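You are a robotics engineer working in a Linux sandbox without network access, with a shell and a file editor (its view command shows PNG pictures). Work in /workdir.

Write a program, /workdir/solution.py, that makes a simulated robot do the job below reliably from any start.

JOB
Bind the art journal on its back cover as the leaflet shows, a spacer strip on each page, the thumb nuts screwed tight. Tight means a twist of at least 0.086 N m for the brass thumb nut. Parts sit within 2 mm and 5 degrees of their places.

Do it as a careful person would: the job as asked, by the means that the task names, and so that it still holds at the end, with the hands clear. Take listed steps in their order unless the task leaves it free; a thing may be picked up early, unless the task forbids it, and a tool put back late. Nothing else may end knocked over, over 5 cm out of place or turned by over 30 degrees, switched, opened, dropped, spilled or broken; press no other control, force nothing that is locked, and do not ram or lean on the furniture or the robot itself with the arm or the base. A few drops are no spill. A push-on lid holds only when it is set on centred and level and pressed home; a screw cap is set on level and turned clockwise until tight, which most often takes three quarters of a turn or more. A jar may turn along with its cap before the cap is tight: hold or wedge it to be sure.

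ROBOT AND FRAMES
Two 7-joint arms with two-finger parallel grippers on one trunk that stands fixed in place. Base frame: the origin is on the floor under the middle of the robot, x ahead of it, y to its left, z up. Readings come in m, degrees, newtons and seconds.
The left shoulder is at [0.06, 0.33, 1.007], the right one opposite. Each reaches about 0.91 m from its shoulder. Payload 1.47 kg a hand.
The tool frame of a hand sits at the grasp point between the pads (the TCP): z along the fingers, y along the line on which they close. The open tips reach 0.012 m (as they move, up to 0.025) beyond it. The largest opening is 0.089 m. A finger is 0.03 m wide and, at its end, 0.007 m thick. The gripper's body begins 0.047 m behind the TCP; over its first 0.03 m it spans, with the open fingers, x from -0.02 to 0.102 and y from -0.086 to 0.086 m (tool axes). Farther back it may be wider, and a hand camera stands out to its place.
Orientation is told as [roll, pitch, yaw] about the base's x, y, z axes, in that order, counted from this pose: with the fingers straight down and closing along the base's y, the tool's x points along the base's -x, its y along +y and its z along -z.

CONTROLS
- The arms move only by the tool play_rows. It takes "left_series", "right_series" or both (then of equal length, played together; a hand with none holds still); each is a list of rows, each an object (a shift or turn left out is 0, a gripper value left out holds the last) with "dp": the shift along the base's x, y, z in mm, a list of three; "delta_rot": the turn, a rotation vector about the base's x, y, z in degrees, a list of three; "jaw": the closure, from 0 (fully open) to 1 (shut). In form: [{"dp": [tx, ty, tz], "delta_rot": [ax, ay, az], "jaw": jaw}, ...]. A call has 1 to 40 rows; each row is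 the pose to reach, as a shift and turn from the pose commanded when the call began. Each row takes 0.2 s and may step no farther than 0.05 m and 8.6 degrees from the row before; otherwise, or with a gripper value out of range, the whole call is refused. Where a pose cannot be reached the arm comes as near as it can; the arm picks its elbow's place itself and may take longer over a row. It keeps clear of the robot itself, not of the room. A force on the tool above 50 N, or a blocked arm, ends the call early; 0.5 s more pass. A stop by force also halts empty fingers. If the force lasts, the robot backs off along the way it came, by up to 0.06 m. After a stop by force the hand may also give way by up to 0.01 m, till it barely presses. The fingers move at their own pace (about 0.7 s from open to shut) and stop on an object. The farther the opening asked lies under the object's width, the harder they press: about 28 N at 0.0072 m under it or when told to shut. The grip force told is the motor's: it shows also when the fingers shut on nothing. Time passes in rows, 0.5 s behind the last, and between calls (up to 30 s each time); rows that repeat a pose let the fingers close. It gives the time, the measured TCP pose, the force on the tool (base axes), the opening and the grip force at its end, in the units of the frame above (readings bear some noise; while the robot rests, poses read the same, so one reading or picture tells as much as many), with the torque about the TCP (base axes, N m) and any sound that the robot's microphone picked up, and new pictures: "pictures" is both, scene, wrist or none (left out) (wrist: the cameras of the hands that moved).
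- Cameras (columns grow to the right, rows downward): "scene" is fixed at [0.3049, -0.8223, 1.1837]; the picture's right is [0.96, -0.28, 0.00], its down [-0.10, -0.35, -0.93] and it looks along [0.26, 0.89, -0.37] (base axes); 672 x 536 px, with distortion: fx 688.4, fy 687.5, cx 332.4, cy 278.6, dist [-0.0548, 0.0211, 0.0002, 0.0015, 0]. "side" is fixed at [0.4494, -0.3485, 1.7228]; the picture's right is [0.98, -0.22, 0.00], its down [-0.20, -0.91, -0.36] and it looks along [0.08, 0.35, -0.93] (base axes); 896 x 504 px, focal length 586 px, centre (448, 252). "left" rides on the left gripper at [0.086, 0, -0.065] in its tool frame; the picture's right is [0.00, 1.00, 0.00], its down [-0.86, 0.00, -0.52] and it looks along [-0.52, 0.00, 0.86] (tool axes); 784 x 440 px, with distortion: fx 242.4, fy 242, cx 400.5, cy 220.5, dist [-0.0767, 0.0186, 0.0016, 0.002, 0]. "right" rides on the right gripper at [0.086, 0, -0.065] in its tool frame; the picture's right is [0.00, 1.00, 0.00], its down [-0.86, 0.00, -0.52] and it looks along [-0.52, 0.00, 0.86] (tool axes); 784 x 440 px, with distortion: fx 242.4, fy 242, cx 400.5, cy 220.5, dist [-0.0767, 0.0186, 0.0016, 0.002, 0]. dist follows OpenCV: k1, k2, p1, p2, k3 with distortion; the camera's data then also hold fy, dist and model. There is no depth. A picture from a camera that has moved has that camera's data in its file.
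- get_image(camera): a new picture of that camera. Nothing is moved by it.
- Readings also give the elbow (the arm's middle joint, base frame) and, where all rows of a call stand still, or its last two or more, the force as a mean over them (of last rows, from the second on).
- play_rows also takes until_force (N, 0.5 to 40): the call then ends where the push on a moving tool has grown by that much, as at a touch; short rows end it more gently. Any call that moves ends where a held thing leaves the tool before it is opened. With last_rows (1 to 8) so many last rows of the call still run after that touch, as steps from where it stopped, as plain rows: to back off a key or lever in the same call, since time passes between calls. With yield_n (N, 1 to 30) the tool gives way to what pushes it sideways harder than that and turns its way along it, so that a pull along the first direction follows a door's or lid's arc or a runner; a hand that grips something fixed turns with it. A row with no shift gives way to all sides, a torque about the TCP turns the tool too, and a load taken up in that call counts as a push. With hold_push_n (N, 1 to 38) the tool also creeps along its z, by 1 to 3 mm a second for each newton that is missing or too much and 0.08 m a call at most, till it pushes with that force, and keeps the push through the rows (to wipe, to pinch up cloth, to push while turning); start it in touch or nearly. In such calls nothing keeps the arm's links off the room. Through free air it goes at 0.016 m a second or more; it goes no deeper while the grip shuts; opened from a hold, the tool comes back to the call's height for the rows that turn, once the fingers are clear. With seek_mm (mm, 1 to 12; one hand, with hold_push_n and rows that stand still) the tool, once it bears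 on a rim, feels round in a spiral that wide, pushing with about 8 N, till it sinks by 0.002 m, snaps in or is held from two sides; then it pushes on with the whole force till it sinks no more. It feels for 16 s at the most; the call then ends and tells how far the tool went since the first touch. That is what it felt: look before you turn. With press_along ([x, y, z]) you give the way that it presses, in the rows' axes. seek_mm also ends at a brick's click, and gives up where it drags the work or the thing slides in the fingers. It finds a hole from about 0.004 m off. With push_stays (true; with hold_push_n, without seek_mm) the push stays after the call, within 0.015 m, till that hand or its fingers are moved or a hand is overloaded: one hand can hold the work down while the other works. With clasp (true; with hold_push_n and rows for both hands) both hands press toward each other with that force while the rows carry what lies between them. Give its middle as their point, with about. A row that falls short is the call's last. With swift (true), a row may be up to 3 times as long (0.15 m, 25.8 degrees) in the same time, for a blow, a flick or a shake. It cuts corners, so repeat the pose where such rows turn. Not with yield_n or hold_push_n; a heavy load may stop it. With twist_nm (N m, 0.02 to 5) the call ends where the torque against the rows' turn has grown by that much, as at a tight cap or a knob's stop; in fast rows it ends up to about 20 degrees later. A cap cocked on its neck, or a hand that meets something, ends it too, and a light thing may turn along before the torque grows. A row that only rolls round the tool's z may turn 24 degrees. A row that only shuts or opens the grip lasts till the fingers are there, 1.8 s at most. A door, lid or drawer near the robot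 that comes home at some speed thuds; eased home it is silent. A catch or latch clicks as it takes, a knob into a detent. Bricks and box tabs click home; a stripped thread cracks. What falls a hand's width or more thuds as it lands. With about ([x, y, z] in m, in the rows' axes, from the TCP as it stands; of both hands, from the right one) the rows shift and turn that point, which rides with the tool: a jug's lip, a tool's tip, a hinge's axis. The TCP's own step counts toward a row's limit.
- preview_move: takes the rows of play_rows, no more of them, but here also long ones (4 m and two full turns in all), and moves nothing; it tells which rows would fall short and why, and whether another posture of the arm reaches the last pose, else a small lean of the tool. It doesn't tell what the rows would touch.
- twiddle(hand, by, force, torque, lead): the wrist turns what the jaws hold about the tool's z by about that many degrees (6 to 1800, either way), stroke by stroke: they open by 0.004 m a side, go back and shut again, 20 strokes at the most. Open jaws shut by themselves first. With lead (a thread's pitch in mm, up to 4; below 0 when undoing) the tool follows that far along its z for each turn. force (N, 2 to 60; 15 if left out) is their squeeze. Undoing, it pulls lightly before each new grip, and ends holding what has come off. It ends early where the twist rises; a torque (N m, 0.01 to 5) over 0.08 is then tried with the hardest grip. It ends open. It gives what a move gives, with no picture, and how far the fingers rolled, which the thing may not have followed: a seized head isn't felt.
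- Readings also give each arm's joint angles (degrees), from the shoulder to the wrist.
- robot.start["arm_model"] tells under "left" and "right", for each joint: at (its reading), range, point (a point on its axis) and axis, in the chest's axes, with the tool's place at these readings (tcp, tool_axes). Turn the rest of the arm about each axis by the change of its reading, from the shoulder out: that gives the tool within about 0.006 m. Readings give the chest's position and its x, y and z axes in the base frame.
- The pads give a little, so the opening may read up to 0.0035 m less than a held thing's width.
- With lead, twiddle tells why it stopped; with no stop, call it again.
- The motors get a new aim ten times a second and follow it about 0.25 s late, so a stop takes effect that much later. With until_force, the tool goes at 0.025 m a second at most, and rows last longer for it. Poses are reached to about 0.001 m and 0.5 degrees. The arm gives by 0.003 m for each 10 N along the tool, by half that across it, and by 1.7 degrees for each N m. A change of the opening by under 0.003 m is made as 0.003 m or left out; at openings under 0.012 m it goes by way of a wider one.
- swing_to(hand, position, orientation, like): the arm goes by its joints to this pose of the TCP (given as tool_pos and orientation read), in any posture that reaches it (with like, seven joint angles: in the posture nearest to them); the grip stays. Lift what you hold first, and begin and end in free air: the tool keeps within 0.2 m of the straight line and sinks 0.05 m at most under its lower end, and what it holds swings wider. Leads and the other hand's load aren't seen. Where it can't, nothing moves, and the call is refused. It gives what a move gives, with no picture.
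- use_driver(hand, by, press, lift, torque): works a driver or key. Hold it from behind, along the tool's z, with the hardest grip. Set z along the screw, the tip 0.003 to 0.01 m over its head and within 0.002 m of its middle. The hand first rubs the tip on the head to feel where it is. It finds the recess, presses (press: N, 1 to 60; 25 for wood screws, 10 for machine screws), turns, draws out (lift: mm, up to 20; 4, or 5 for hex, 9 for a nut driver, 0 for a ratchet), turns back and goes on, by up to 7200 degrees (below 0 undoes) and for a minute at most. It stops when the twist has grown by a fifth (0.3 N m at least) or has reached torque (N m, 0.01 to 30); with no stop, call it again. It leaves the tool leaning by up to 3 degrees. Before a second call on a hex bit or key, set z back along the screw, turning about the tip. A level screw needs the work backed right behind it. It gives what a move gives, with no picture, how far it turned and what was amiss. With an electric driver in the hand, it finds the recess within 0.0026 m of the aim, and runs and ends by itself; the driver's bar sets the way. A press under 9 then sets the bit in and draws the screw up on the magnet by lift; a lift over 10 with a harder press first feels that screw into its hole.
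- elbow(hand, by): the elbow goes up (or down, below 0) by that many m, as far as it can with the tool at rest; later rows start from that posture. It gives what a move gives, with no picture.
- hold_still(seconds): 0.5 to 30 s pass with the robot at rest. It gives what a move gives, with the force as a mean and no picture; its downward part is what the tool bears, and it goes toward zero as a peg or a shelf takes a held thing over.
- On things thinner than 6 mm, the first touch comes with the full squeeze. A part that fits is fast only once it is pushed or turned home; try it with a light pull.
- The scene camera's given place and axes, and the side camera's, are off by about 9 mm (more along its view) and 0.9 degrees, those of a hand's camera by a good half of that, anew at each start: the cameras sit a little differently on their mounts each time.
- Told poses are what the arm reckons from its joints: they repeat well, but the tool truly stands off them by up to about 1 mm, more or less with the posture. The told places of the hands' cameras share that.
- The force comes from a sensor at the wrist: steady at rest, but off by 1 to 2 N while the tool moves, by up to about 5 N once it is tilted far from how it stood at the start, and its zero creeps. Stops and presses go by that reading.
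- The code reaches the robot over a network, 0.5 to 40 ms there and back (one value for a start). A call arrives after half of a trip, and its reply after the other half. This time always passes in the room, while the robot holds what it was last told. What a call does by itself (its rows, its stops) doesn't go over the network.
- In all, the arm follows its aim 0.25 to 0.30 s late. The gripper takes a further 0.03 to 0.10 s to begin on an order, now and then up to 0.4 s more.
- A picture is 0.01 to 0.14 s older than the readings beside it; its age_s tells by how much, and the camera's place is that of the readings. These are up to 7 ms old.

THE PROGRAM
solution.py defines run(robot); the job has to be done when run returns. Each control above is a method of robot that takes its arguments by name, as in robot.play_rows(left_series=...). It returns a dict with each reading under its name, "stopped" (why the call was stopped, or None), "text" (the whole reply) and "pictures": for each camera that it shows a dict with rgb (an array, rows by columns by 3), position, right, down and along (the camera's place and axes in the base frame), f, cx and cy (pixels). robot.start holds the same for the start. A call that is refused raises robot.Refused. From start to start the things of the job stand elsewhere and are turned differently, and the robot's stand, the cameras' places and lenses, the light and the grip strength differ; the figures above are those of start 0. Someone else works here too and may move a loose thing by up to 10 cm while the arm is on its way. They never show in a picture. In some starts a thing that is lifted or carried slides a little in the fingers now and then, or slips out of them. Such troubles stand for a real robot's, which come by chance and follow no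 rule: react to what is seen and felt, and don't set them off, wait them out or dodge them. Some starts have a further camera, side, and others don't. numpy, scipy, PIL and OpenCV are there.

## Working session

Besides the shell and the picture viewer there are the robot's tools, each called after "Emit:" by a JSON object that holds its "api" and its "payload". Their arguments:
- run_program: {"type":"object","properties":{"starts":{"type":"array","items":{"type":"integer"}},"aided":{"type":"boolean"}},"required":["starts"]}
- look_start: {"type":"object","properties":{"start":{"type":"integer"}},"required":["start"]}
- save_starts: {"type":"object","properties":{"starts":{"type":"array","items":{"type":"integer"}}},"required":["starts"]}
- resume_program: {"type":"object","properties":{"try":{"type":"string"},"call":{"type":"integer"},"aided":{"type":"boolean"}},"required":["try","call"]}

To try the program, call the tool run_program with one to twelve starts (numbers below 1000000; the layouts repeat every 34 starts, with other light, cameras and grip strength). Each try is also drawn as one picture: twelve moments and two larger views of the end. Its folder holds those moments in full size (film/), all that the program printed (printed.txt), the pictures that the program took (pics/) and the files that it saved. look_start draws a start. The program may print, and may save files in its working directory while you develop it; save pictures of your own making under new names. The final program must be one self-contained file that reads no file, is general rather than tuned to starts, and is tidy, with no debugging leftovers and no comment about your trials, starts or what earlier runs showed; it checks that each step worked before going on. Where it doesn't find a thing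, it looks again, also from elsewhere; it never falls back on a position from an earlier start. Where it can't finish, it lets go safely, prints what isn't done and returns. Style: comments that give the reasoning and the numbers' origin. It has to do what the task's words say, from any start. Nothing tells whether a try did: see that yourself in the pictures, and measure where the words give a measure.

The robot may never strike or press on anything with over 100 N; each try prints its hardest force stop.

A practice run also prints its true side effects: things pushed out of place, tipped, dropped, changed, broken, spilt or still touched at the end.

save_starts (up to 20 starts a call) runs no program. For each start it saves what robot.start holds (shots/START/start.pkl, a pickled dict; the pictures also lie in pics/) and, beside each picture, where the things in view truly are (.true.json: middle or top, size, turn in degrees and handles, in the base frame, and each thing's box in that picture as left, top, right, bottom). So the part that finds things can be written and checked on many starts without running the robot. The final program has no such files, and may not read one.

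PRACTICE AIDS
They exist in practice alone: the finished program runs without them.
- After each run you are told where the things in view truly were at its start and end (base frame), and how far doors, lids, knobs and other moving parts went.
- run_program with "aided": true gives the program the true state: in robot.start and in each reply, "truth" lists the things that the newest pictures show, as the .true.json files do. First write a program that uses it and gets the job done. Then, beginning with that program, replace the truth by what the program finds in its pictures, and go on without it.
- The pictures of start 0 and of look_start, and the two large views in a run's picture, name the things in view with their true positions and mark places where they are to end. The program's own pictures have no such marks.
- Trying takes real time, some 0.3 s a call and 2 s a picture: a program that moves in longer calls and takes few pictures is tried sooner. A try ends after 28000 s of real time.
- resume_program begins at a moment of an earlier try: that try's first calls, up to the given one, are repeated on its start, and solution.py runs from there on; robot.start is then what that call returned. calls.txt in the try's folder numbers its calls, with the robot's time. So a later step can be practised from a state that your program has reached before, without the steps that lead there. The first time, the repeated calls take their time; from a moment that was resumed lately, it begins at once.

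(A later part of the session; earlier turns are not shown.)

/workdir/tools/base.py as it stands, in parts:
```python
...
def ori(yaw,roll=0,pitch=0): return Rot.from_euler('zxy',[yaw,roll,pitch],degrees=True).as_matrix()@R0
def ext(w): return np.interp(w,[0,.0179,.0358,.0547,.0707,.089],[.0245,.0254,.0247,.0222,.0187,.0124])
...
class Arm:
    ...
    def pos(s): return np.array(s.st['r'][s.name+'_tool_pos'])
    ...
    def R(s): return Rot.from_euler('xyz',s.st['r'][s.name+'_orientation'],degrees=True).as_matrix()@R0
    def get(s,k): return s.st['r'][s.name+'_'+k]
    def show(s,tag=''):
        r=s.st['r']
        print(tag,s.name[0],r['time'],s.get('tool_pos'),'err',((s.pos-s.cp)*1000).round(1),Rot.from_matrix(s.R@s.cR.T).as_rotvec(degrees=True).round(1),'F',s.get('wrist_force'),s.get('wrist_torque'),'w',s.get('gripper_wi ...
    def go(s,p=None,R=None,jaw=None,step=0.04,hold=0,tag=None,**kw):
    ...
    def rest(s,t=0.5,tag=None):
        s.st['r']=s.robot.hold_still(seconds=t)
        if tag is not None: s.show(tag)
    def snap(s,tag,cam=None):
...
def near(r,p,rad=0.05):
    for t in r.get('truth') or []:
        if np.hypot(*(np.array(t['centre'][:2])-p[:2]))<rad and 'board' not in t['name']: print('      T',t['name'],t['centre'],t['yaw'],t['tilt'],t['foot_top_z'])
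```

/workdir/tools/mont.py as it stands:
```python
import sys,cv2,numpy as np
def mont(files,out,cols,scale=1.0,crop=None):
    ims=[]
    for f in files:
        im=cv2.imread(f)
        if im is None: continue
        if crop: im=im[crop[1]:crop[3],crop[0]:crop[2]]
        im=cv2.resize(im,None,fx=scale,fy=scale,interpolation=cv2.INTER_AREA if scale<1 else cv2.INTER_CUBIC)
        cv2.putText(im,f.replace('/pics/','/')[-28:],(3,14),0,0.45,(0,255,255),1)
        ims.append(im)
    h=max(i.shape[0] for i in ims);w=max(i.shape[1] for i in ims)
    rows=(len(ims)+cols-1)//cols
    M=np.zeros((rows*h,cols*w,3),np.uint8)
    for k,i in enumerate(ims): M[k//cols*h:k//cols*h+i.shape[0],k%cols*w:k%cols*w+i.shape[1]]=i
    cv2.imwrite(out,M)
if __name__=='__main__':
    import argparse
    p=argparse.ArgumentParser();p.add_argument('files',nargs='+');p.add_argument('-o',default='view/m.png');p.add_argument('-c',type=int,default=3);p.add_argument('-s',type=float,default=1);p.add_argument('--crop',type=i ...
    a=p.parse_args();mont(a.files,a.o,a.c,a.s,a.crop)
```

View /workdir/view/m.png

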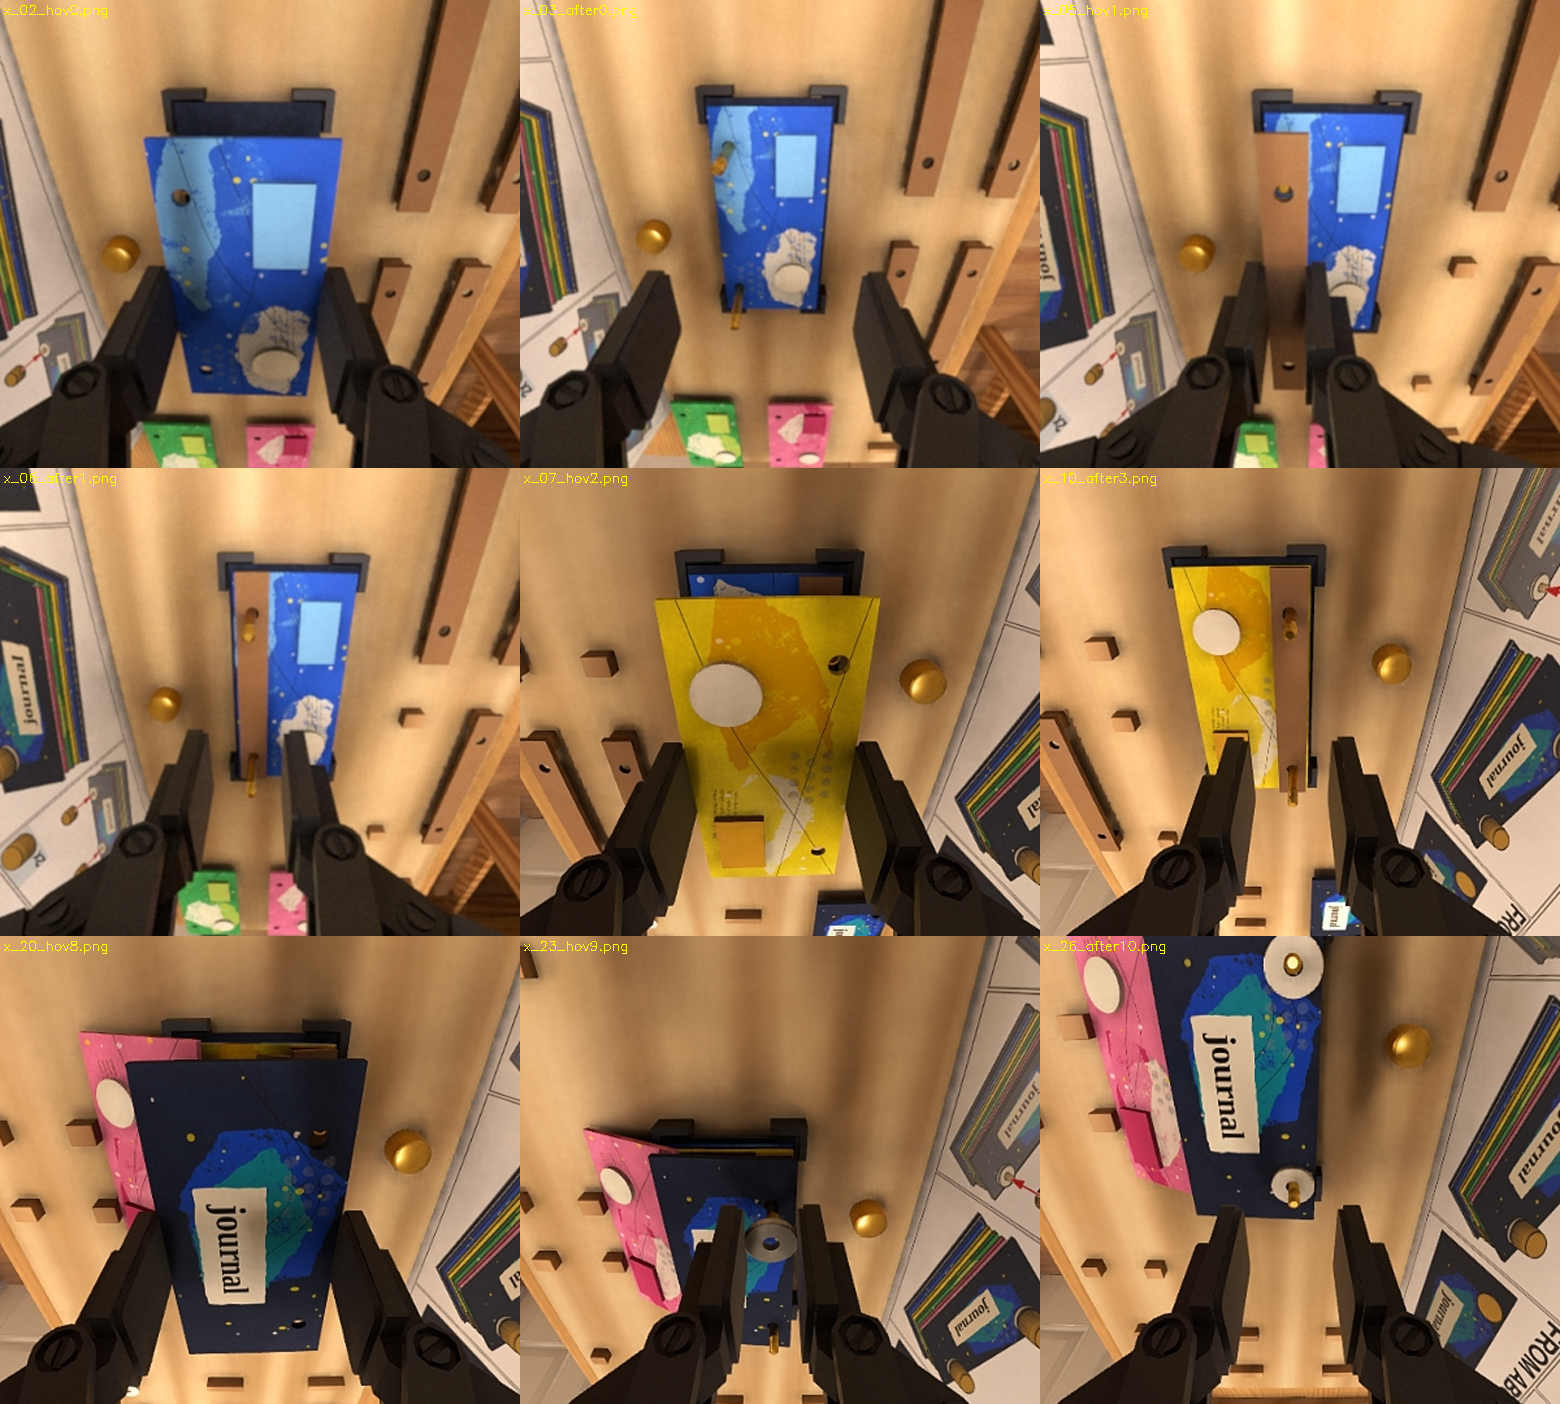

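```bash
cd /workdir; d=$(ls -d runs/* | tail -1); awk '/===== 4/,/===== 7/' $d/printed.txt | grep -v "T blue\|T yellow" | cut -c1-330; python3 tools/mont.py $d/x_*after5* $d/x_*hov6* $d/x_*hov5* --crop 200 40 600 400 -c 3 -s 1.2 -o view/m.png
```

```text
===== 4
down l 88.8 [0.71, 0.2111, 0.7794] err [0.  0.1 0.8] [-0.  -0.1  0. ] F [0.2, -0.1, 0.5] [0.01, 0.03, 0.01] w 0.0685 0.0  
grip l 90.5 [0.71, 0.2109, 0.7793] err [ 0.  -0.1  0.7] [-0.  -0.1  0. ] F [0.1, -0.1, 0.3] [0.01, 0.03, 0.01] w 0.0547 27.6  
 l 92.0 [0.7101, 0.2106, 0.8361] err [ 0.1 -0.4  0. ] [ 0.1  0.1 -0.1] F [0.4, 0.0, 0.6] [-0.02, 0.06, 0.0] w 0.0 22.1 stopped in row 4 (left hand): the held thing left the tool; the commanded pose is now the  
hover l 94.8 [0.6479, -0.0255, 0.8203] err [-0.6 -0.5 -0.3] [0.1 0.2 0. ] F [0.1, -0.2, 0.2] [0.03, 0.01, 0.0] w 0.0 22.4  
      T back cover [0.648, -0.025, 0.776] -90.0 0 [0.757, 0.795]
ins l 100.2 [0.6483, -0.0254, 0.792] err [-0.2 -0.4  0.4] [0.1 0.2 0. ] F [-1.2, 0.9, 3.7] [0.01, 0.07, 0.01] w 0.0 22.5  
   above seat -1.6
open l 102.2 [0.6484, -0.0249, 0.7904] err [-0.1  0.1 -1.2] [-0.1  0.  -0.1] F [0.1, 0.0, 0.3] [0.0, 0.02, 0.0] w 0.0669 0.1  
      T spacer strip [0.669, -0.026, 0.764] -90.0 0 [0.762, 0.765]
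      T spacer strip [0.67, -0.025, 0.769] -90.0 0 [0.768, 0.771]
      T back cover [0.65, -0.025, 0.776] -90.0 0 [0.757, 0.795]
===== 5
down l 107.9 [0.5286, 0.0503, 0.7807] err [ 0.6 -0.7 -1.1] [-0.1  0.1 -0.1] F [0.2, 0.0, 0.3] [0.0, 0.02, 0.0] w 0.0288 0.1  
grip l 109.9 [0.5285, 0.0504, 0.7806] err [ 0.5 -0.6 -1.2] [-0.1  0.1 -0.1] F [0.1, 0.0, 0.3] [0.0, 0.01, 0.0] w 0.0147 27.6  
hover l 114.3 [0.6667, -0.0258, 0.8241] err [-0.3 -0.8  0.3] [-0.1  0.1 -0.1] F [0.1, 0.0, 0.3] [-0.01, 0.01, 0.0] w 0.0147 28.0  
      T spacer strip [0.667, -0.025, 0.802] -90.0 1 [0.801, 0.804]
      T spacer strip [0.669, -0.026, 0.764] -90.0 0 [0.762, 0.765]
      T spacer strip [0.67, -0.025, 0.769] -90.0 0 [0.768, 0.771]
ins l 117.1 [0.6674, -0.0259, 0.819] err [ 0.4 -0.9  0. ] [-0.1  0.1 -0.1] F [-0.3, 0.0, 1.0] [-0.02, 0.0, 0.0] w 0.0147 28.3 stopped in row 6 (left hand): the force on the tool changed by as much as was asked; the c 
   above seat 19.2
open l 119.4 [0.6664, -0.0259, 0.8178] err [-0.6 -0.9 -1.2] [-0.1  0.1 -0.1] F [0.0, 0.0, 0.2] [0.0, 0.01, 0.01] w 0.0269 0.1  
      T spacer strip [0.667, -0.026, 0.794] -90.0 52 [0.787, 0.801]
      T spacer strip [0.669, -0.026, 0.764] -90.0 0 [0.762, 0.765]
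      T spacer strip [0.67, -0.025, 0.769] -90.0 0 [0.768, 0.771]
      T back cover [0.65, -0.025, 0.776] -90.0 0 [0.757, 0.795]
===== 6
down l 126.0 [0.6261, 0.2104, 0.7773] err [ 0.1 -0.6 -1.3] [ 0.   0.2 -0.2] F [-0.1, 0.3, 0.4] [-0.04, -0.01, 0.01] w 0.0691 0.0  
grip l 127.8 [0.6262, 0.2104, 0.7773] err [ 0.2 -0.6 -1.3] [-0.1  0.1 -0.2] F [0.1, 0.3, 0.5] [-0.05, 0.01, 0.0] w 0.055 27.8  
hover l 132.1 [0.6492, -0.0257, 0.8205] err [ 0.7 -0.7 -0.1] [-0.1  0.  -0.2] F [1.0, 0.1, 1.9] [0.05, -0.02, 0.0] w 0.055 27.8  
      T pink page [0.649, -0.025, 0.803] -90.0 1 [0.8, 0.806]
      T back cover [0.65, -0.025, 0.776] -90.0 0 [0.757, 0.795]
ins l 134.5 [0.6484, -0.0256, 0.8179] err [-0.1 -0.6  0. ] [-0.  -0.1 -0.3] F [0.1, 0.3, 1.7] [-0.03, -0.04, -0.01] w 0.0547 28.1 stopped in row 4 (left hand): the force on the tool changed by as much as was asked; the c 
   above seat 18.3
open l 136.0 [0.6484, -0.0256, 0.818] err [-0.1 -0.6  0.1] [-0.  -0.1 -0.3] F [-0.1, 0.1, 0.1] [-0.03, -0.01, 0.0] w 0.0669 0.0  
      T spacer strip [0.659, -0.028, 0.771] -90.0 17 [0.768, 0.775]
      T spacer strip [0.669, -0.026, 0.764] -90.0 0 [0.762, 0.765]
      T pink page [0.628, -0.026, 0.774] -96.0 24 [0.757, 0.79]
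      T spacer strip [0.669, -0.025, 0.769] -90.0 0 [0.768, 0.771]
      T back cover [0.65, -0.025, 0.776] -90.0 0 [0.757, 0.795]
===== 7
```

View /workdir/view/m.png

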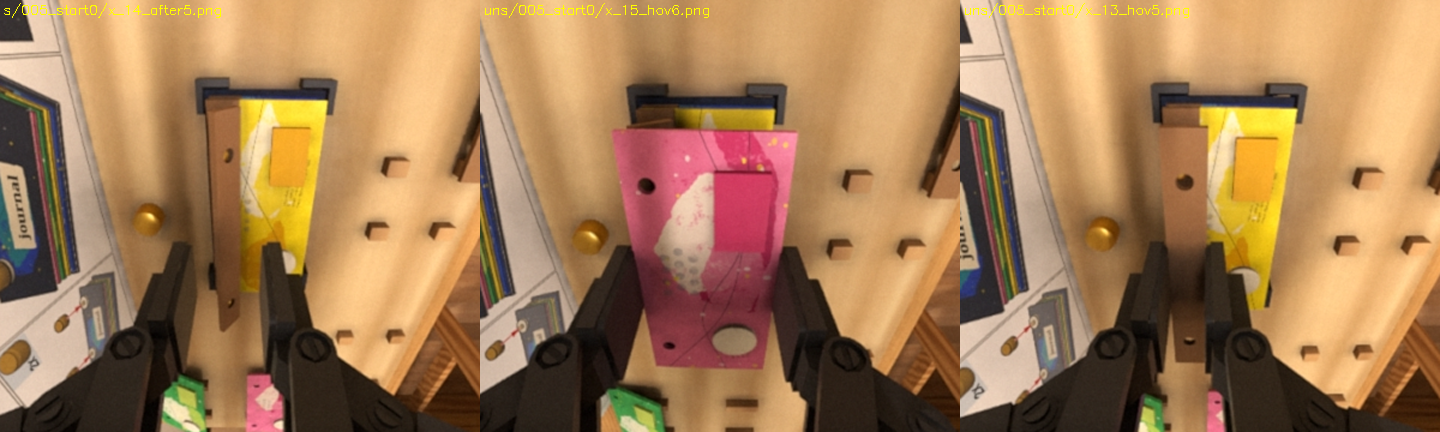

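```bash
cd /workdir
cat tools/base.py > solution.py; cat >> solution.py <<'E'
def run(robot):
    st={'r':robot.start}
    L=Arm(robot,'left',st);R=Arm(robot,'right',st)
    B=np.array([0.648,-0.025,0.76]);B0=B.copy()
    L.go([0.55,0.25,0.9],ori(90));R.go([0.55,-0.25,0.9],ori(-90))
    seq=[(L,-106,236,55,0.5),(L,-76,76,15,19),(R,-22,-236,55,.5),(R,-76,-76,15,19),(L,62,236,55,.5),(L,-120,76,15,19),(L,-22,236,55,.5),(R,-120,-76,15,19),(R,62,-236,58,0),(R,-106,-205,19,19),(R,-106,-265,19,19)]
    for k,(A,dx,dy,w,ox) in enumerate(seq):
        w/=1000;p=B0+[dx/1000,dy/1000,0]
        print('=====',k)
        zt=0.7555+ext(w)
        A.go([p[0],p[1],0.83],jaw=1-(w+0.014)/0.089)
        A.rest();A.cp=A.pos
        A.go([p[0],p[1],zt],step=0.015)
        A.go(jaw=1,hold=4,tag='grip')
        A.go([p[0],p[1],0.835],step=0.015)
        q=B+[ox/1000,{9:0.042,10:-0.042}.get(k,0),0]
        A.go([q[0],q[1],0.835])
        A.go([q[0],q[1],zt+0.042],step=0.01)
        r=A.snap(f'hov{k}')
        for t in r['truth']:
            if t['name']=='back cover': B[:2]=t['centre'][:2];print(B)
        q=B+[ox/1000,{9:0.042,10:-0.042}.get(k,0),0]
        seat=zt+0.003*(min(k,9)+1)
        A.go([q[0],q[1],zt+0.041])
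        A.go([q[0],q[1],seat+0.001],step=0.002,until_force=4,tag='ins')
        print('   above seat',round((A.pos[2]-seat)*1000,1))
        A.go(jaw=1-(w+0.012)/0.089,hold=3)
        A.go([q[0],q[1],0.84],step=0.02)
        if k+1==len(seq) or seq[k+1][0] is not A: A.go([0.6,0.2 if A is L else -0.25,0.85])
    r=R.snap('s','scene');near(r,B,0.06)
    A=R
    p=np.array([0.5724,-0.326,0.749])
    A.go([p[0],p[1],0.83],jaw=0.6);A.snap('nut')
    A.go([p[0],p[1],0.751+ext(0.018)],step=0.015)
    A.go(jaw=1,hold=4,tag='grip')
    A.go([p[0],p[1],0.84],step=0.015)
    q=B+[0.019,-0.042,0]
    A.go([q[0],q[1],0.84]);A.go([q[0],q[1],0.827],step=0.01);r=A.snap('nuthov');near(r,q,0.01)
E
```

```text
(no output)
```

Emit:
{"api": "run_program", "payload": {"starts": [0], "aided": true}}

```text
start 0: the program ran to its end; ended at 221 s after 161 calls; force stops 0; side effects: aj nut1 is still touched; picture: runs/006_start0/film.png
truly, at the start (base frame, m): blue page middle [0.542, 0.211, 0.76], turned -90.0 degrees; spacer strip middle [0.528, 0.051, 0.758], turned -90.0 degrees; yellow page middle [0.626, -0.261, 0.76], turned -90.0 degrees; spacer strip middle [0.528, -0.101, 0.758], turned -90.0 degrees; green page middle [0.71, 0.211, 0.76], turned -90.0 degrees; spacer strip middle [0.572, 0.051, 0.758], turned -90.0 degrees; pink page middle [0.626, 0.211, 0.76], turned -90.0 degrees; spacer strip middle [0.572, -0.101, 0.758], turned -90.0 degrees; front cover middle [0.71, -0.261, 0.758], turned -90.0 degrees; cream washer middle [0.542, -0.23, 0.758], turned -90.0 degrees; cream washer middle [0.542, -0.29, 0.758], turned -90.0 degrees; brass thumb nut middle [0.717, -0.012, 0.755], turned -136.0 degrees; brass thumb nut middle [0.572, -0.326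, 0.755], turned 106.0 degrees; binding board middle [0.626, -0.025, 0.75], turned -90.0 degrees; back cover middle [0.648, -0.025, 0.776], turned -90.0 degrees; letter y block middle [0.591, -0.403, 0.762], turned -90.0 degrees
truly, at the end (base frame, m): blue page middle [0.648, -0.025, 0.763], turned -90.0 degrees; spacer strip middle [0.666, -0.025, 0.774], turned -90.0 degrees; yellow page middle [0.649, -0.025, 0.768], turned -90.0 degrees; spacer strip middle [0.668, -0.024, 0.78], turned -90.0 degrees; green page middle [0.648, -0.025, 0.773], turned -90.0 degrees; spacer strip middle [0.666, -0.024, 0.764], turned -90.0 degrees; pink page middle [0.649, -0.025, 0.779], turned -90.0 degrees; spacer strip middle [0.668, -0.025, 0.769], turned -90.0 degrees; front cover middle [0.648, -0.025, 0.783], turned -90.0 degrees; cream washer middle [0.667, 0.017, 0.786], turned -90.0 degrees; cream washer middle [0.667, -0.067, 0.786], turned -89.0 degrees; brass thumb nut middle [0.717, -0.012, 0.755], turned -136.0 degrees; brass thumb nut middle [0.667, -0.067, 0.806], turned 106.0 degrees; back cover middle [0.648, -0.025, 0.776], turned -90.0 degrees; binding board middle [0.626, -0.025, 0.75], turned -90.0 degrees; journal leaflet middle [0.819, -0.025, 0.883], turned -90.0 degrees
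[ 0.1  0.1 -0.2] F [-0.4, 0.5, 0.6] [-0.07, 0.01, -0.01] w 0.055 27.6 stopped in row 9 (left hand): the force on the tool changed by as much as was asked; the c 
   above seat 10.6
===== 7
grip r 143.4 [0.5279, -0.1008, 0.7803] err [-0.1  0.2 -0.5] [ 0.  -0.1 -0. ] F [-0.3, 0.1, 0.0] [-0.01, -0.06, 0.01] w 0.0154 28.0  
[ 0.648 -0.025  0.76 ]
ins r 152.1 [0.6665, -0.0253, 0.8102] err [-0.5 -0.3  0. ] [ 0.  -0.1 -0. ] F [-0.8, -0.3, 0.9] [0.0, -0.08, 0.0] w 0.0154 27.9 stopped in row 9 (right hand): the force on the tool changed by as much as was asked; the  
   above seat 5.4
===== 8
grip r 160.8 [0.7099, -0.2614, 0.7775] err [-0.1 -0.4  0.5] [-0.1 -0.   0.1] F [-0.6, -0.1, -0.1] [0.01, -0.08, 0.01] w 0.0579 27.7  
[ 0.648 -0.025  0.76 ]
ins r 168.9 [0.6483, -0.025, 0.8043] err [ 0.3  0.  -0.7] [ 0.1 -0.1  0.1] F [-0.2, 0.0, -0.5] [-0.01, -0.03, 0.0] w 0.0579 27.8  
   above seat 0.3
===== 9
grip r 177.9 [0.5421, -0.2302, 0.781] err [ 0.1 -0.2  0.1] [ 0.1 -0.1  0.1] F [-0.3, 0.0, -0.2] [0.0, -0.05, 0.0] w 0.0189 27.9  
[ 0.648 -0.025  0.76 ]
ins r 186.0 [0.667, 0.017, 0.812] err [0.  0.  0.1] [ 0.1 -0.1  0.1] F [0.1, -0.1, -0.6] [0.01, 0.0, 0.0] w 0.0189 27.9  
   above seat 1.1
===== 10
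grip r 196.6 [0.5425, -0.2906, 0.7804] err [ 0.5 -0.6 -0.5] [ 0.1 -0.1  0.1] F [-0.4, 0.0, 0.1] [0.0, -0.07, 0.0] w 0.0189 28.0  
[ 0.648 -0.025  0.76 ]
ins r 205.1 [0.6668, -0.0683, 0.8111] err [-0.2 -1.3 -0.8] [ 0.1 -0.1  0.1] F [-0.4, 0.0, -0.3] [-0.01, -0.07, 0.01] w 0.0189 28.2  
   above seat 0.2
      T blue page [0.648, -0.025, 0.763] -90.0 0 [0.76, 0.765]
      T spacer strip [0.666, -0.025, 0.774] -90.0 0 [0.773, 0.776]
      T yellow page [0.649, -0.025, 0.768] -90.0 0 [0.765, 0.771]
      T spacer strip [0.668, -0.024, 0.78] -90.0 0 [0.778, 0.781]
      T green page [0.648, -0.025, 0.773] -90.0 0 [0.77, 0.776]
      T spacer strip [0.666, -0.024, 0.764] -90.0 0 [0.762, 0.765]
      T pink page [0.649, -0.025, 0.779] -90.0 0 [0.776, 0.781]
      T spacer strip [0.668, -0.025, 0.769] -90.0 0 [0.768, 0.771]
      T front cover [0.648, -0.025, 0.783] -90.0 0 [0.781, 0.784]
      T cream washer [0.667, 0.017, 0.786] -90.0 0 [0.784, 0.787]
      T cream washer [0.667, -0.067, 0.786] -89.0 0 [0.784, 0.787]
grip r 215.8 [0.5722, -0.3268, 0.7758] err [-0.2 -0.8 -0.6] [-0.   0.   0.1] F [-0.3, 0.0, -0.2] [0.0, -0.04, 0.0] w 0.0173 27.9  
      T cream washer [0.667, -0.067, 0.786] -89.0 0 [0.784, 0.787]
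      T brass thumb nut [0.667, -0.067, 0.806] 106.0 0 [0.8, 0.812]
```

```bash
cd /workdir; d=$(ls -d runs/* | tail -1); echo $d; grep -v "^grip\|^ins\|^ *T " $d/printed.txt | cut -c1-250 | tr '\n' ' '; tail -2 $d/calls.txt;  python3 tools/mont.py $d/x_*nut* --crop 200 40 600 400 -c 3 -s 1.5 -o view/m.png
```

```text
runs/006_start0
===== 0 [ 0.648 -0.025  0.76 ]    above seat 1.7 ===== 1 [ 0.648 -0.025  0.76 ]    above seat 0.8 ===== 2 [ 0.648 -0.025  0.76 ]    above seat 19.3 ===== 3 [ 0.648 -0.025  0.76 ]    above seat 1.1 ===== 4 [ 0.648 -0.025  0.76 ]    above seat 1.2 ===== 5 [ 0.648 -0.025  0.76 ]    above seat 11.9 ===== 6 [ 0.648 -0.025  0.76 ]    above seat 10.6 ===== 7 [ 0.648 -0.025  0.76 ]    above seat 5.4 ===== 8 [ 0.648 -0.025  0.76 ]    above seat 0.3 ===== 9 [ 0.648 -0.025  0.76 ]    above seat 1.1 ===== 10 [ 0.648 -0.025  0.76 ]    above seat 0.2 160 221.2 s hold_still
161 221.2 s get_image
```

View /workdir/view/m.png

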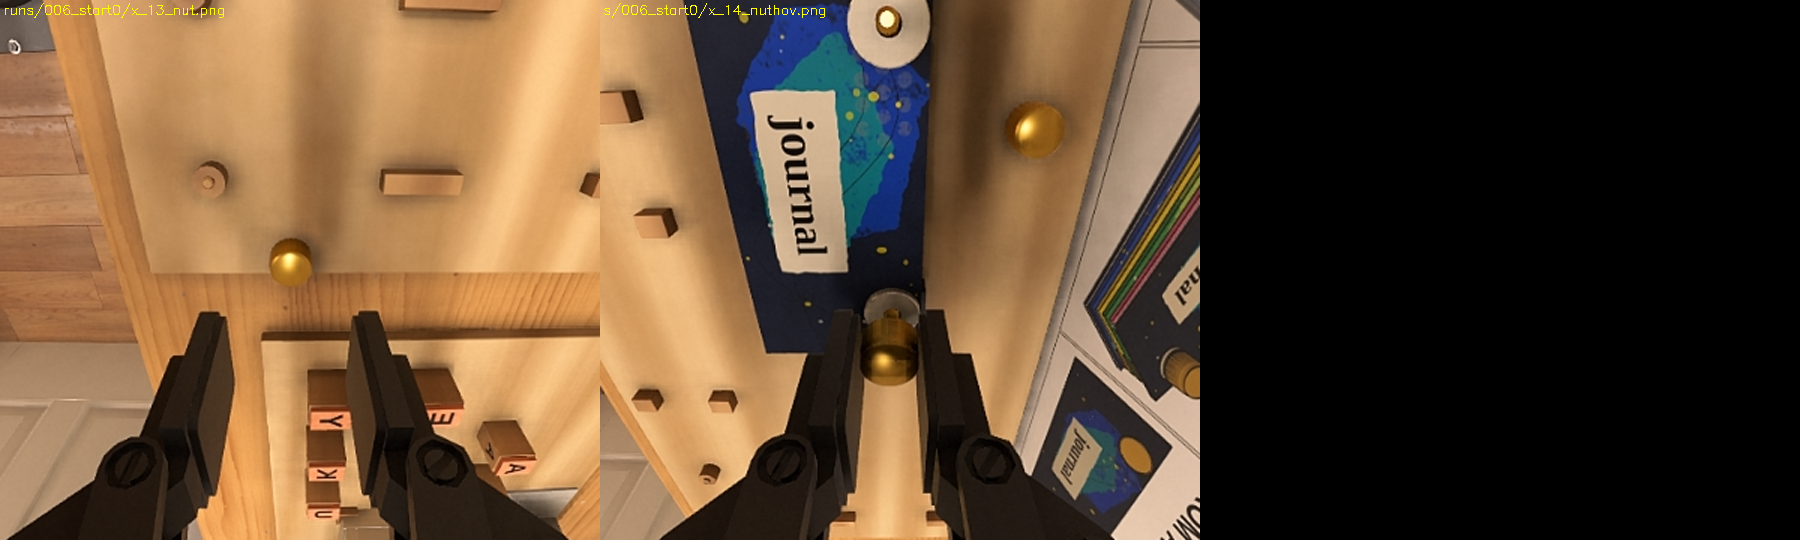

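```bash
cd /workdir
cat tools/base.py > solution.py; cat >> solution.py <<'E'
def run(robot):
    st={'r':robot.hold_still(seconds=0.5)}
    A=Arm(robot,'right',st)
    q=np.array([0.667,-0.067])
    def T(tag):
        r=A.snap(tag);near(r,q,0.005)
    A.go([q[0],q[1],0.812],step=0.002,until_force=4,tag='down');T('on')
    for i in range(3):
        A.go(R=Rot.from_euler('z',-40,degrees=True).as_matrix()@A.cR,hold_push_n=3,tag='turn');A.cp=A.pos
    T('turned')
    for i in range(3):
        r=robot.twiddle(hand='right',by=360,force=15,torque=0.12,lead=0.8);st['r']=r;A.cp=A.pos;A.cR=A.R;A.show('tw');print([k for k in r if not k.startswith(('left','right'))])
        T('tw')
    for i in range(3):
        r=robot.twiddle(hand='right',by=1080,force=15,torque=0.12,lead=0.8);st['r']=r;A.cp=A.pos;A.cR=A.R;A.show('tw');print(r['stopped'])
        T('tw')
E
```

```text
(no output)
```

Emit:
{"api": "resume_program", "payload": {"try": "006_start0", "call": 161, "aided": true}}

```text
start 0: the program ran to its end; ended at 406 s after 27 calls; force stops 0; side effects: none; picture: runs/007_start0/film.png
truly, at the start (base frame, m): blue page middle [0.542, 0.211, 0.76], turned -90.0 degrees; spacer strip middle [0.528, 0.051, 0.758], turned -90.0 degrees; yellow page middle [0.626, -0.261, 0.76], turned -90.0 degrees; spacer strip middle [0.528, -0.101, 0.758], turned -90.0 degrees; green page middle [0.71, 0.211, 0.76], turned -90.0 degrees; spacer strip middle [0.572, 0.051, 0.758], turned -90.0 degrees; pink page middle [0.626, 0.211, 0.76], turned -90.0 degrees; spacer strip middle [0.572, -0.101, 0.758], turned -90.0 degrees; front cover middle [0.71, -0.261, 0.758], turned -90.0 degrees; cream washer middle [0.542, -0.23, 0.758], turned -90.0 degrees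; cream washer middle [0.542, -0.29, 0.758], turned -90.0 degrees; brass thumb nut middle [0.717, -0.012, 0.755], turned -136.0 degrees; brass thumb nut middle [0.572, -0.326, 0.755], turned 106.0 degrees; binding board middle [0.626, -0.025, 0.75], turned -90.0 degrees; back cover middle [0.648, -0.025, 0.776], turned -90.0 degrees; letter y block middle [0.591, -0.403, 0.762], turned -90.0 degrees
truly, at the end (base frame, m): blue page middle [0.648, -0.025, 0.763], turned -90.0 degrees; spacer strip middle [0.666, -0.025, 0.775], turned -90.0 degrees; yellow page middle [0.648, -0.025, 0.768], turned -90.0 degrees; spacer strip middle [0.667, -0.024, 0.78], turned -90.0 degrees; green page middle [0.648, -0.025, 0.773], turned -90.0 degrees; spacer strip middle [0.666, -0.024, 0.764], turned -90.0 degrees; pink page middle [0.648, -0.025, 0.779], turned -90.0 degrees; spacer strip middle [0.667, -0.024, 0.769], turned -90.0 degrees; front cover middle [0.648, -0.025, 0.783], turned -90.0 degrees; cream washer middle [0.666, 0.017, 0.786], turned -90.0 degrees; cream washer middle [0.667, -0.067, 0.786], turned -89.0 degrees; brass thumb nut middle [0.717, -0.012, 0.755], turned -136.0 degrees; brass thumb nut middle [0.667, -0.067, 0.794], turned 90.0 degrees; back cover middle [0.648, -0.025, 0.776], turned -90.0 degrees; binding board middle [0.626, -0.025, 0.75], turned -90.0 degrees; journal leaflet middle [0.819, -0.025, 0.883], turned -90.0 degrees
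0.668, -0.068, 0.786] -89.0 1 [0.784, 0.787]
      T brass thumb nut [0.668, -0.068, 0.798] -15.0 1 [0.792, 0.804]
tw r 258.0 [0.6673, -0.0672, 0.8182] err [0. 0. 0.] [0. 0. 0.] F [-0.3, 0.3, -0.1] [-0.05, -0.06, 0.0] w 0.0275 0.0  ['fingers rolled: 360.0', 'strokes: 4']
['stopped', 'text', 'time', 'chest position', 'chest axes', 'fingers rolled', 'strokes', 'truth', 'pictures']
      T cream washer [0.668, -0.068, 0.786] -89.0 0 [0.784, 0.787]
      T brass thumb nut [0.667, -0.067, 0.797] -15.0 0 [0.791, 0.803]
tw r 286.2 [0.6675, -0.0669, 0.8179] err [0. 0. 0.] [0. 0. 0.] F [-0.2, 0.0, -0.3] [0.0, -0.03, 0.01] w 0.0275 0.0  ['fingers rolled: 360.0', 'strokes: 4']
['stopped', 'text', 'time', 'chest position', 'chest axes', 'fingers rolled', 'strokes', 'truth', 'pictures']
      T cream washer [0.668, -0.068, 0.786] -90.0 0 [0.784, 0.787]
      T brass thumb nut [0.667, -0.067, 0.797] -15.0 0 [0.791, 0.803]
tw r 314.2 [0.6674, -0.0662, 0.8177] err [0. 0. 0.] [0. 0. 0.] F [-0.4, 0.3, -0.1] [-0.03, -0.06, 0.0] w 0.0275 0.1  ['fingers rolled: 360.0', 'strokes: 4']
['stopped', 'text', 'time', 'chest position', 'chest axes', 'fingers rolled', 'strokes', 'truth', 'pictures']
      T cream washer [0.667, -0.067, 0.786] -90.0 0 [0.785, 0.788]
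      T brass thumb nut [0.667, -0.067, 0.796] -15.0 0 [0.79, 0.802]
tw r 380.8 [0.6667, -0.0654, 0.8161] err [0. 0. 0.] [0. 0. 0.] F [0.0, -0.1, 0.2] [0.02, 0.0, 0.01] w 0.0275 0.1 the twist at the wrist rose to the torque asked for ['fingers rolled: 945.0', 'strokes: 8']
the twist at the wrist rose to the torque asked for
      T cream washer [0.667, -0.067, 0.786] -89.0 0 [0.785, 0.788]
      T brass thumb nut [0.667, -0.067, 0.794] 100.0 0 [0.788, 0.8]
tw r 392.6 [0.6668, -0.0654, 0.8161] err [0. 0. 0.] [0. 0. 0.] F [-0.3, 0.0, 0.2] [-0.01, -0.06, 0.0] w 0.0275 0.0 the twist at the wrist rose to the torque asked for ['fingers rolled: 2.0', 'strokes: 2']
the twist at the wrist rose to the torque asked for
      T cream washer [0.667, -0.067, 0.786] -89.0 0 [0.785, 0.788]
      T brass thumb nut [0.667, -0.067, 0.794] 95.0 0 [0.788, 0.8]
tw r 404.9 [0.6674, -0.0656, 0.8162] err [0. 0. 0.] [0. 0. 0.] F [-0.3, -0.3, 0.1] [0.06, -0.04, 0.01] w 0.0275 0.2 the twist at the wrist rose to the torque asked for ['fingers rolled: 1.0', 'strokes: 2']
the twist at the wrist rose to the torque asked for
      T cream washer [0.667, -0.067, 0.786] -89.0 0 [0.785, 0.788]
      T brass thumb nut [0.667, -0.067, 0.794] 90.0 0 [0.788, 0.8]
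```

```bash
cd /workdir; d=$(ls -d runs/* | tail -1); echo $d; cat $d/printed.txt | cut -c1-450 | head -22
```

```text
runs/007_start0
down r 224.2 [0.6668, -0.0678, 0.8192] err [-0.2 -0.3 -0. ] [ 0.  -0.1  0. ] F [-0.5, -0.3, 0.0] [0.02, -0.13, 0.0] w 0.0173 27.8 stopped in row 7 (right hand): the force on the tool changed by as much as was asked; the  
      T cream washer [0.667, -0.067, 0.786] -89.0 0 [0.784, 0.787]
      T brass thumb nut [0.667, -0.067, 0.798] 106.0 0 [0.792, 0.804]
turn r 227.0 [0.6667, -0.0675, 0.8189] err [-0.3  0.  -0.3] [0.1 0.1 0. ] F [-2.0, -0.1, 3.0] [0.0, -0.07, 0.02] w 0.0173 28.1  
turn r 228.6 [0.6663, -0.0665, 0.8185] err [-0.4  1.  -0.4] [ 0.  -0.1  0. ] F [-1.9, 1.5, 2.5] [0.07, 0.08, 0.02] w 0.0173 27.9  
turn r 230.3 [0.6664, -0.0665, 0.8184] err [ 0.1  0.  -0.1] [ 0.  -0.1 -0.1] F [-0.6, 1.9, 3.5] [0.09, 0.01, 0.01] w 0.0173 28.0  
      T cream washer [0.668, -0.068, 0.786] -89.0 1 [0.784, 0.787]
      T brass thumb nut [0.668, -0.068, 0.798] -15.0 1 [0.792, 0.804]
tw r 258.0 [0.6673, -0.0672, 0.8182] err [0. 0. 0.] [0. 0. 0.] F [-0.3, 0.3, -0.1] [-0.05, -0.06, 0.0] w 0.0275 0.0  ['fingers rolled: 360.0', 'strokes: 4']
['stopped', 'text', 'time', 'chest position', 'chest axes', 'fingers rolled', 'strokes', 'truth', 'pictures']
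      T cream washer [0.668, -0.068, 0.786] -89.0 0 [0.784, 0.787]
      T brass thumb nut [0.667, -0.067, 0.797] -15.0 0 [0.791, 0.803]
tw r 286.2 [0.6675, -0.0669, 0.8179] err [0. 0. 0.] [0. 0. 0.] F [-0.2, 0.0, -0.3] [0.0, -0.03, 0.01] w 0.0275 0.0  ['fingers rolled: 360.0', 'strokes: 4']
['stopped', 'text', 'time', 'chest position', 'chest axes', 'fingers rolled', 'strokes', 'truth', 'pictures']
      T cream washer [0.668, -0.068, 0.786] -90.0 0 [0.784, 0.787]
      T brass thumb nut [0.667, -0.067, 0.797] -15.0 0 [0.791, 0.803]
tw r 314.2 [0.6674, -0.0662, 0.8177] err [0. 0. 0.] [0. 0. 0.] F [-0.4, 0.3, -0.1] [-0.03, -0.06, 0.0] w 0.0275 0.1  ['fingers rolled: 360.0', 'strokes: 4']
['stopped', 'text', 'time', 'chest position', 'chest axes', 'fingers rolled', 'strokes', 'truth', 'pictures']
      T cream washer [0.667, -0.067, 0.786] -90.0 0 [0.785, 0.788]
      T brass thumb nut [0.667, -0.067, 0.796] -15.0 0 [0.79, 0.802]
tw r 380.8 [0.6667, -0.0654, 0.8161] err [0. 0. 0.] [0. 0. 0.] F [0.0, -0.1, 0.2] [0.02, 0.0, 0.01] w 0.0275 0.1 the twist at the wrist rose to the torque asked for ['fingers rolled: 945.0', 'strokes: 8']
the twist at the wrist rose to the torque asked for
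```

```bash
cd /workdir
mkdir -p src; cat > src/motion.py <<'E'
UP = np.array([0.0, 0.0, 1.0])
DOWN_FAR = np.diag([1.0, -1.0, -1.0])    # fingers down, camera on the far side
DOWN_NEAR = np.diag([-1.0, 1.0, -1.0])   # the pose that orientations are told from


def turn(axis, degrees):
    return Rot.from_rotvec(np.multiply(axis, degrees), degrees=True).as_matrix()


def wrap(degrees):
    return (degrees + 180.0) % 360.0 - 180.0


def azimuth(v):
    return np.degrees(np.arctan2(v[1], v[0]))


def hand_axes(bearing, lean=(0.0, 0.0, 0.0)):
    """Tool axes with the camera at this bearing from the TCP, then leaned (rotation vector)."""
    return turn(lean, 1.0) @ turn(UP, bearing) @ DOWN_FAR


def split_axes(axes):
    """The inverse of hand_axes."""
    normal = np.cross(-UP, axes[:, 2])
    sine = np.linalg.norm(normal)
    lean = normal / max(sine, 1e-9) * np.degrees(np.arctan2(sine, -axes[2, 2]))
    return azimuth((turn(lean, -1.0) @ axes)[:, 0]), lean
E
cat > solution.py <<'E'
import pickle,time
import numpy as np, cv2
from scipy.spatial.transform import Rotation as Rot
E
cat src/motion.py >> solution.py; cat >> solution.py <<'E'
def run(robot):
    r=robot.start
    g=[t for t in r['truth'] if t['name']=='pink page'][0]
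    B=np.array(g['centre'])+[0.022,-0.236,0]
    LOG=[{'truth':r['truth'],'B':B}]
    cur={}
    for n,s in(('left',1),('right',-1)):
        p=np.array(r[n+'_tool_pos']);R=Rot.from_euler('xyz',r[n+'_orientation'],degrees=True).as_matrix()@DOWN_NEAR
        b,l=split_axes(R);c=s*r[n+'_joint angles'][6]
        cur[n]=[p,c+wrap(b-c),l]
    for dx,dy,dz,b,lean in[(-.07,.16,.17,-120,(0,-12,0)),(-.04,.20,.11,-135,(0,0,0)),(-.06,.15,.11,-90,(0,0,0)),(-.06,.23,.09,-60,(-18,0,0)),(-.06,.20,.11,0,(0,-18,0)),(-.06,.20,.11,90,(0,0,0))]:
        tg={n:[B+[dx,s*dy,dz],s*b,np.array(lean)*[s,1,1]] for n,s in(('left',1),('right',-1))}
        N=int(np.ceil(max(max(np.linalg.norm(tg[n][0]-cur[n][0])/0.04,np.hypot(tg[n][1]-cur[n][1],np.linalg.norm(tg[n][2]-cur[n][2]))/8.2) for n in cur)))
        rows={}
        for n in cur:
            Ra=hand_axes(*cur[n][1:]);rows[n+'_series']=[]
            for i in range(1,N+1):
                f=i/N;p,bb,l=[a+(c-a)*f for a,c in zip(cur[n],tg[n])]
                rows[n+'_series'].append({'dp':list((p-cur[n][0])*1000),'delta_rot':list(Rot.from_matrix(hand_axes(bb,l)@Ra.T).as_rotvec(degrees=True)),'jaw':0})
        r=robot.play_rows(**rows);cur=tg
        r=robot.hold_still(seconds=0.5)
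        for n in cur:
            print(n,r['time'],((r[n+'_tool_pos']-cur[n][0])*1000).round(1),r[n+'_joint angles'])
            p=dict(robot.get_image(camera=n)['pictures'][n]);p['cam']=n;p['state']={k:v for k,v in r.items() if k not in('pictures','text','truth')}
            LOG.append(p)
    pickle.dump(LOG,open('log.pkl','wb'))
E
```

```text
(no output)
```

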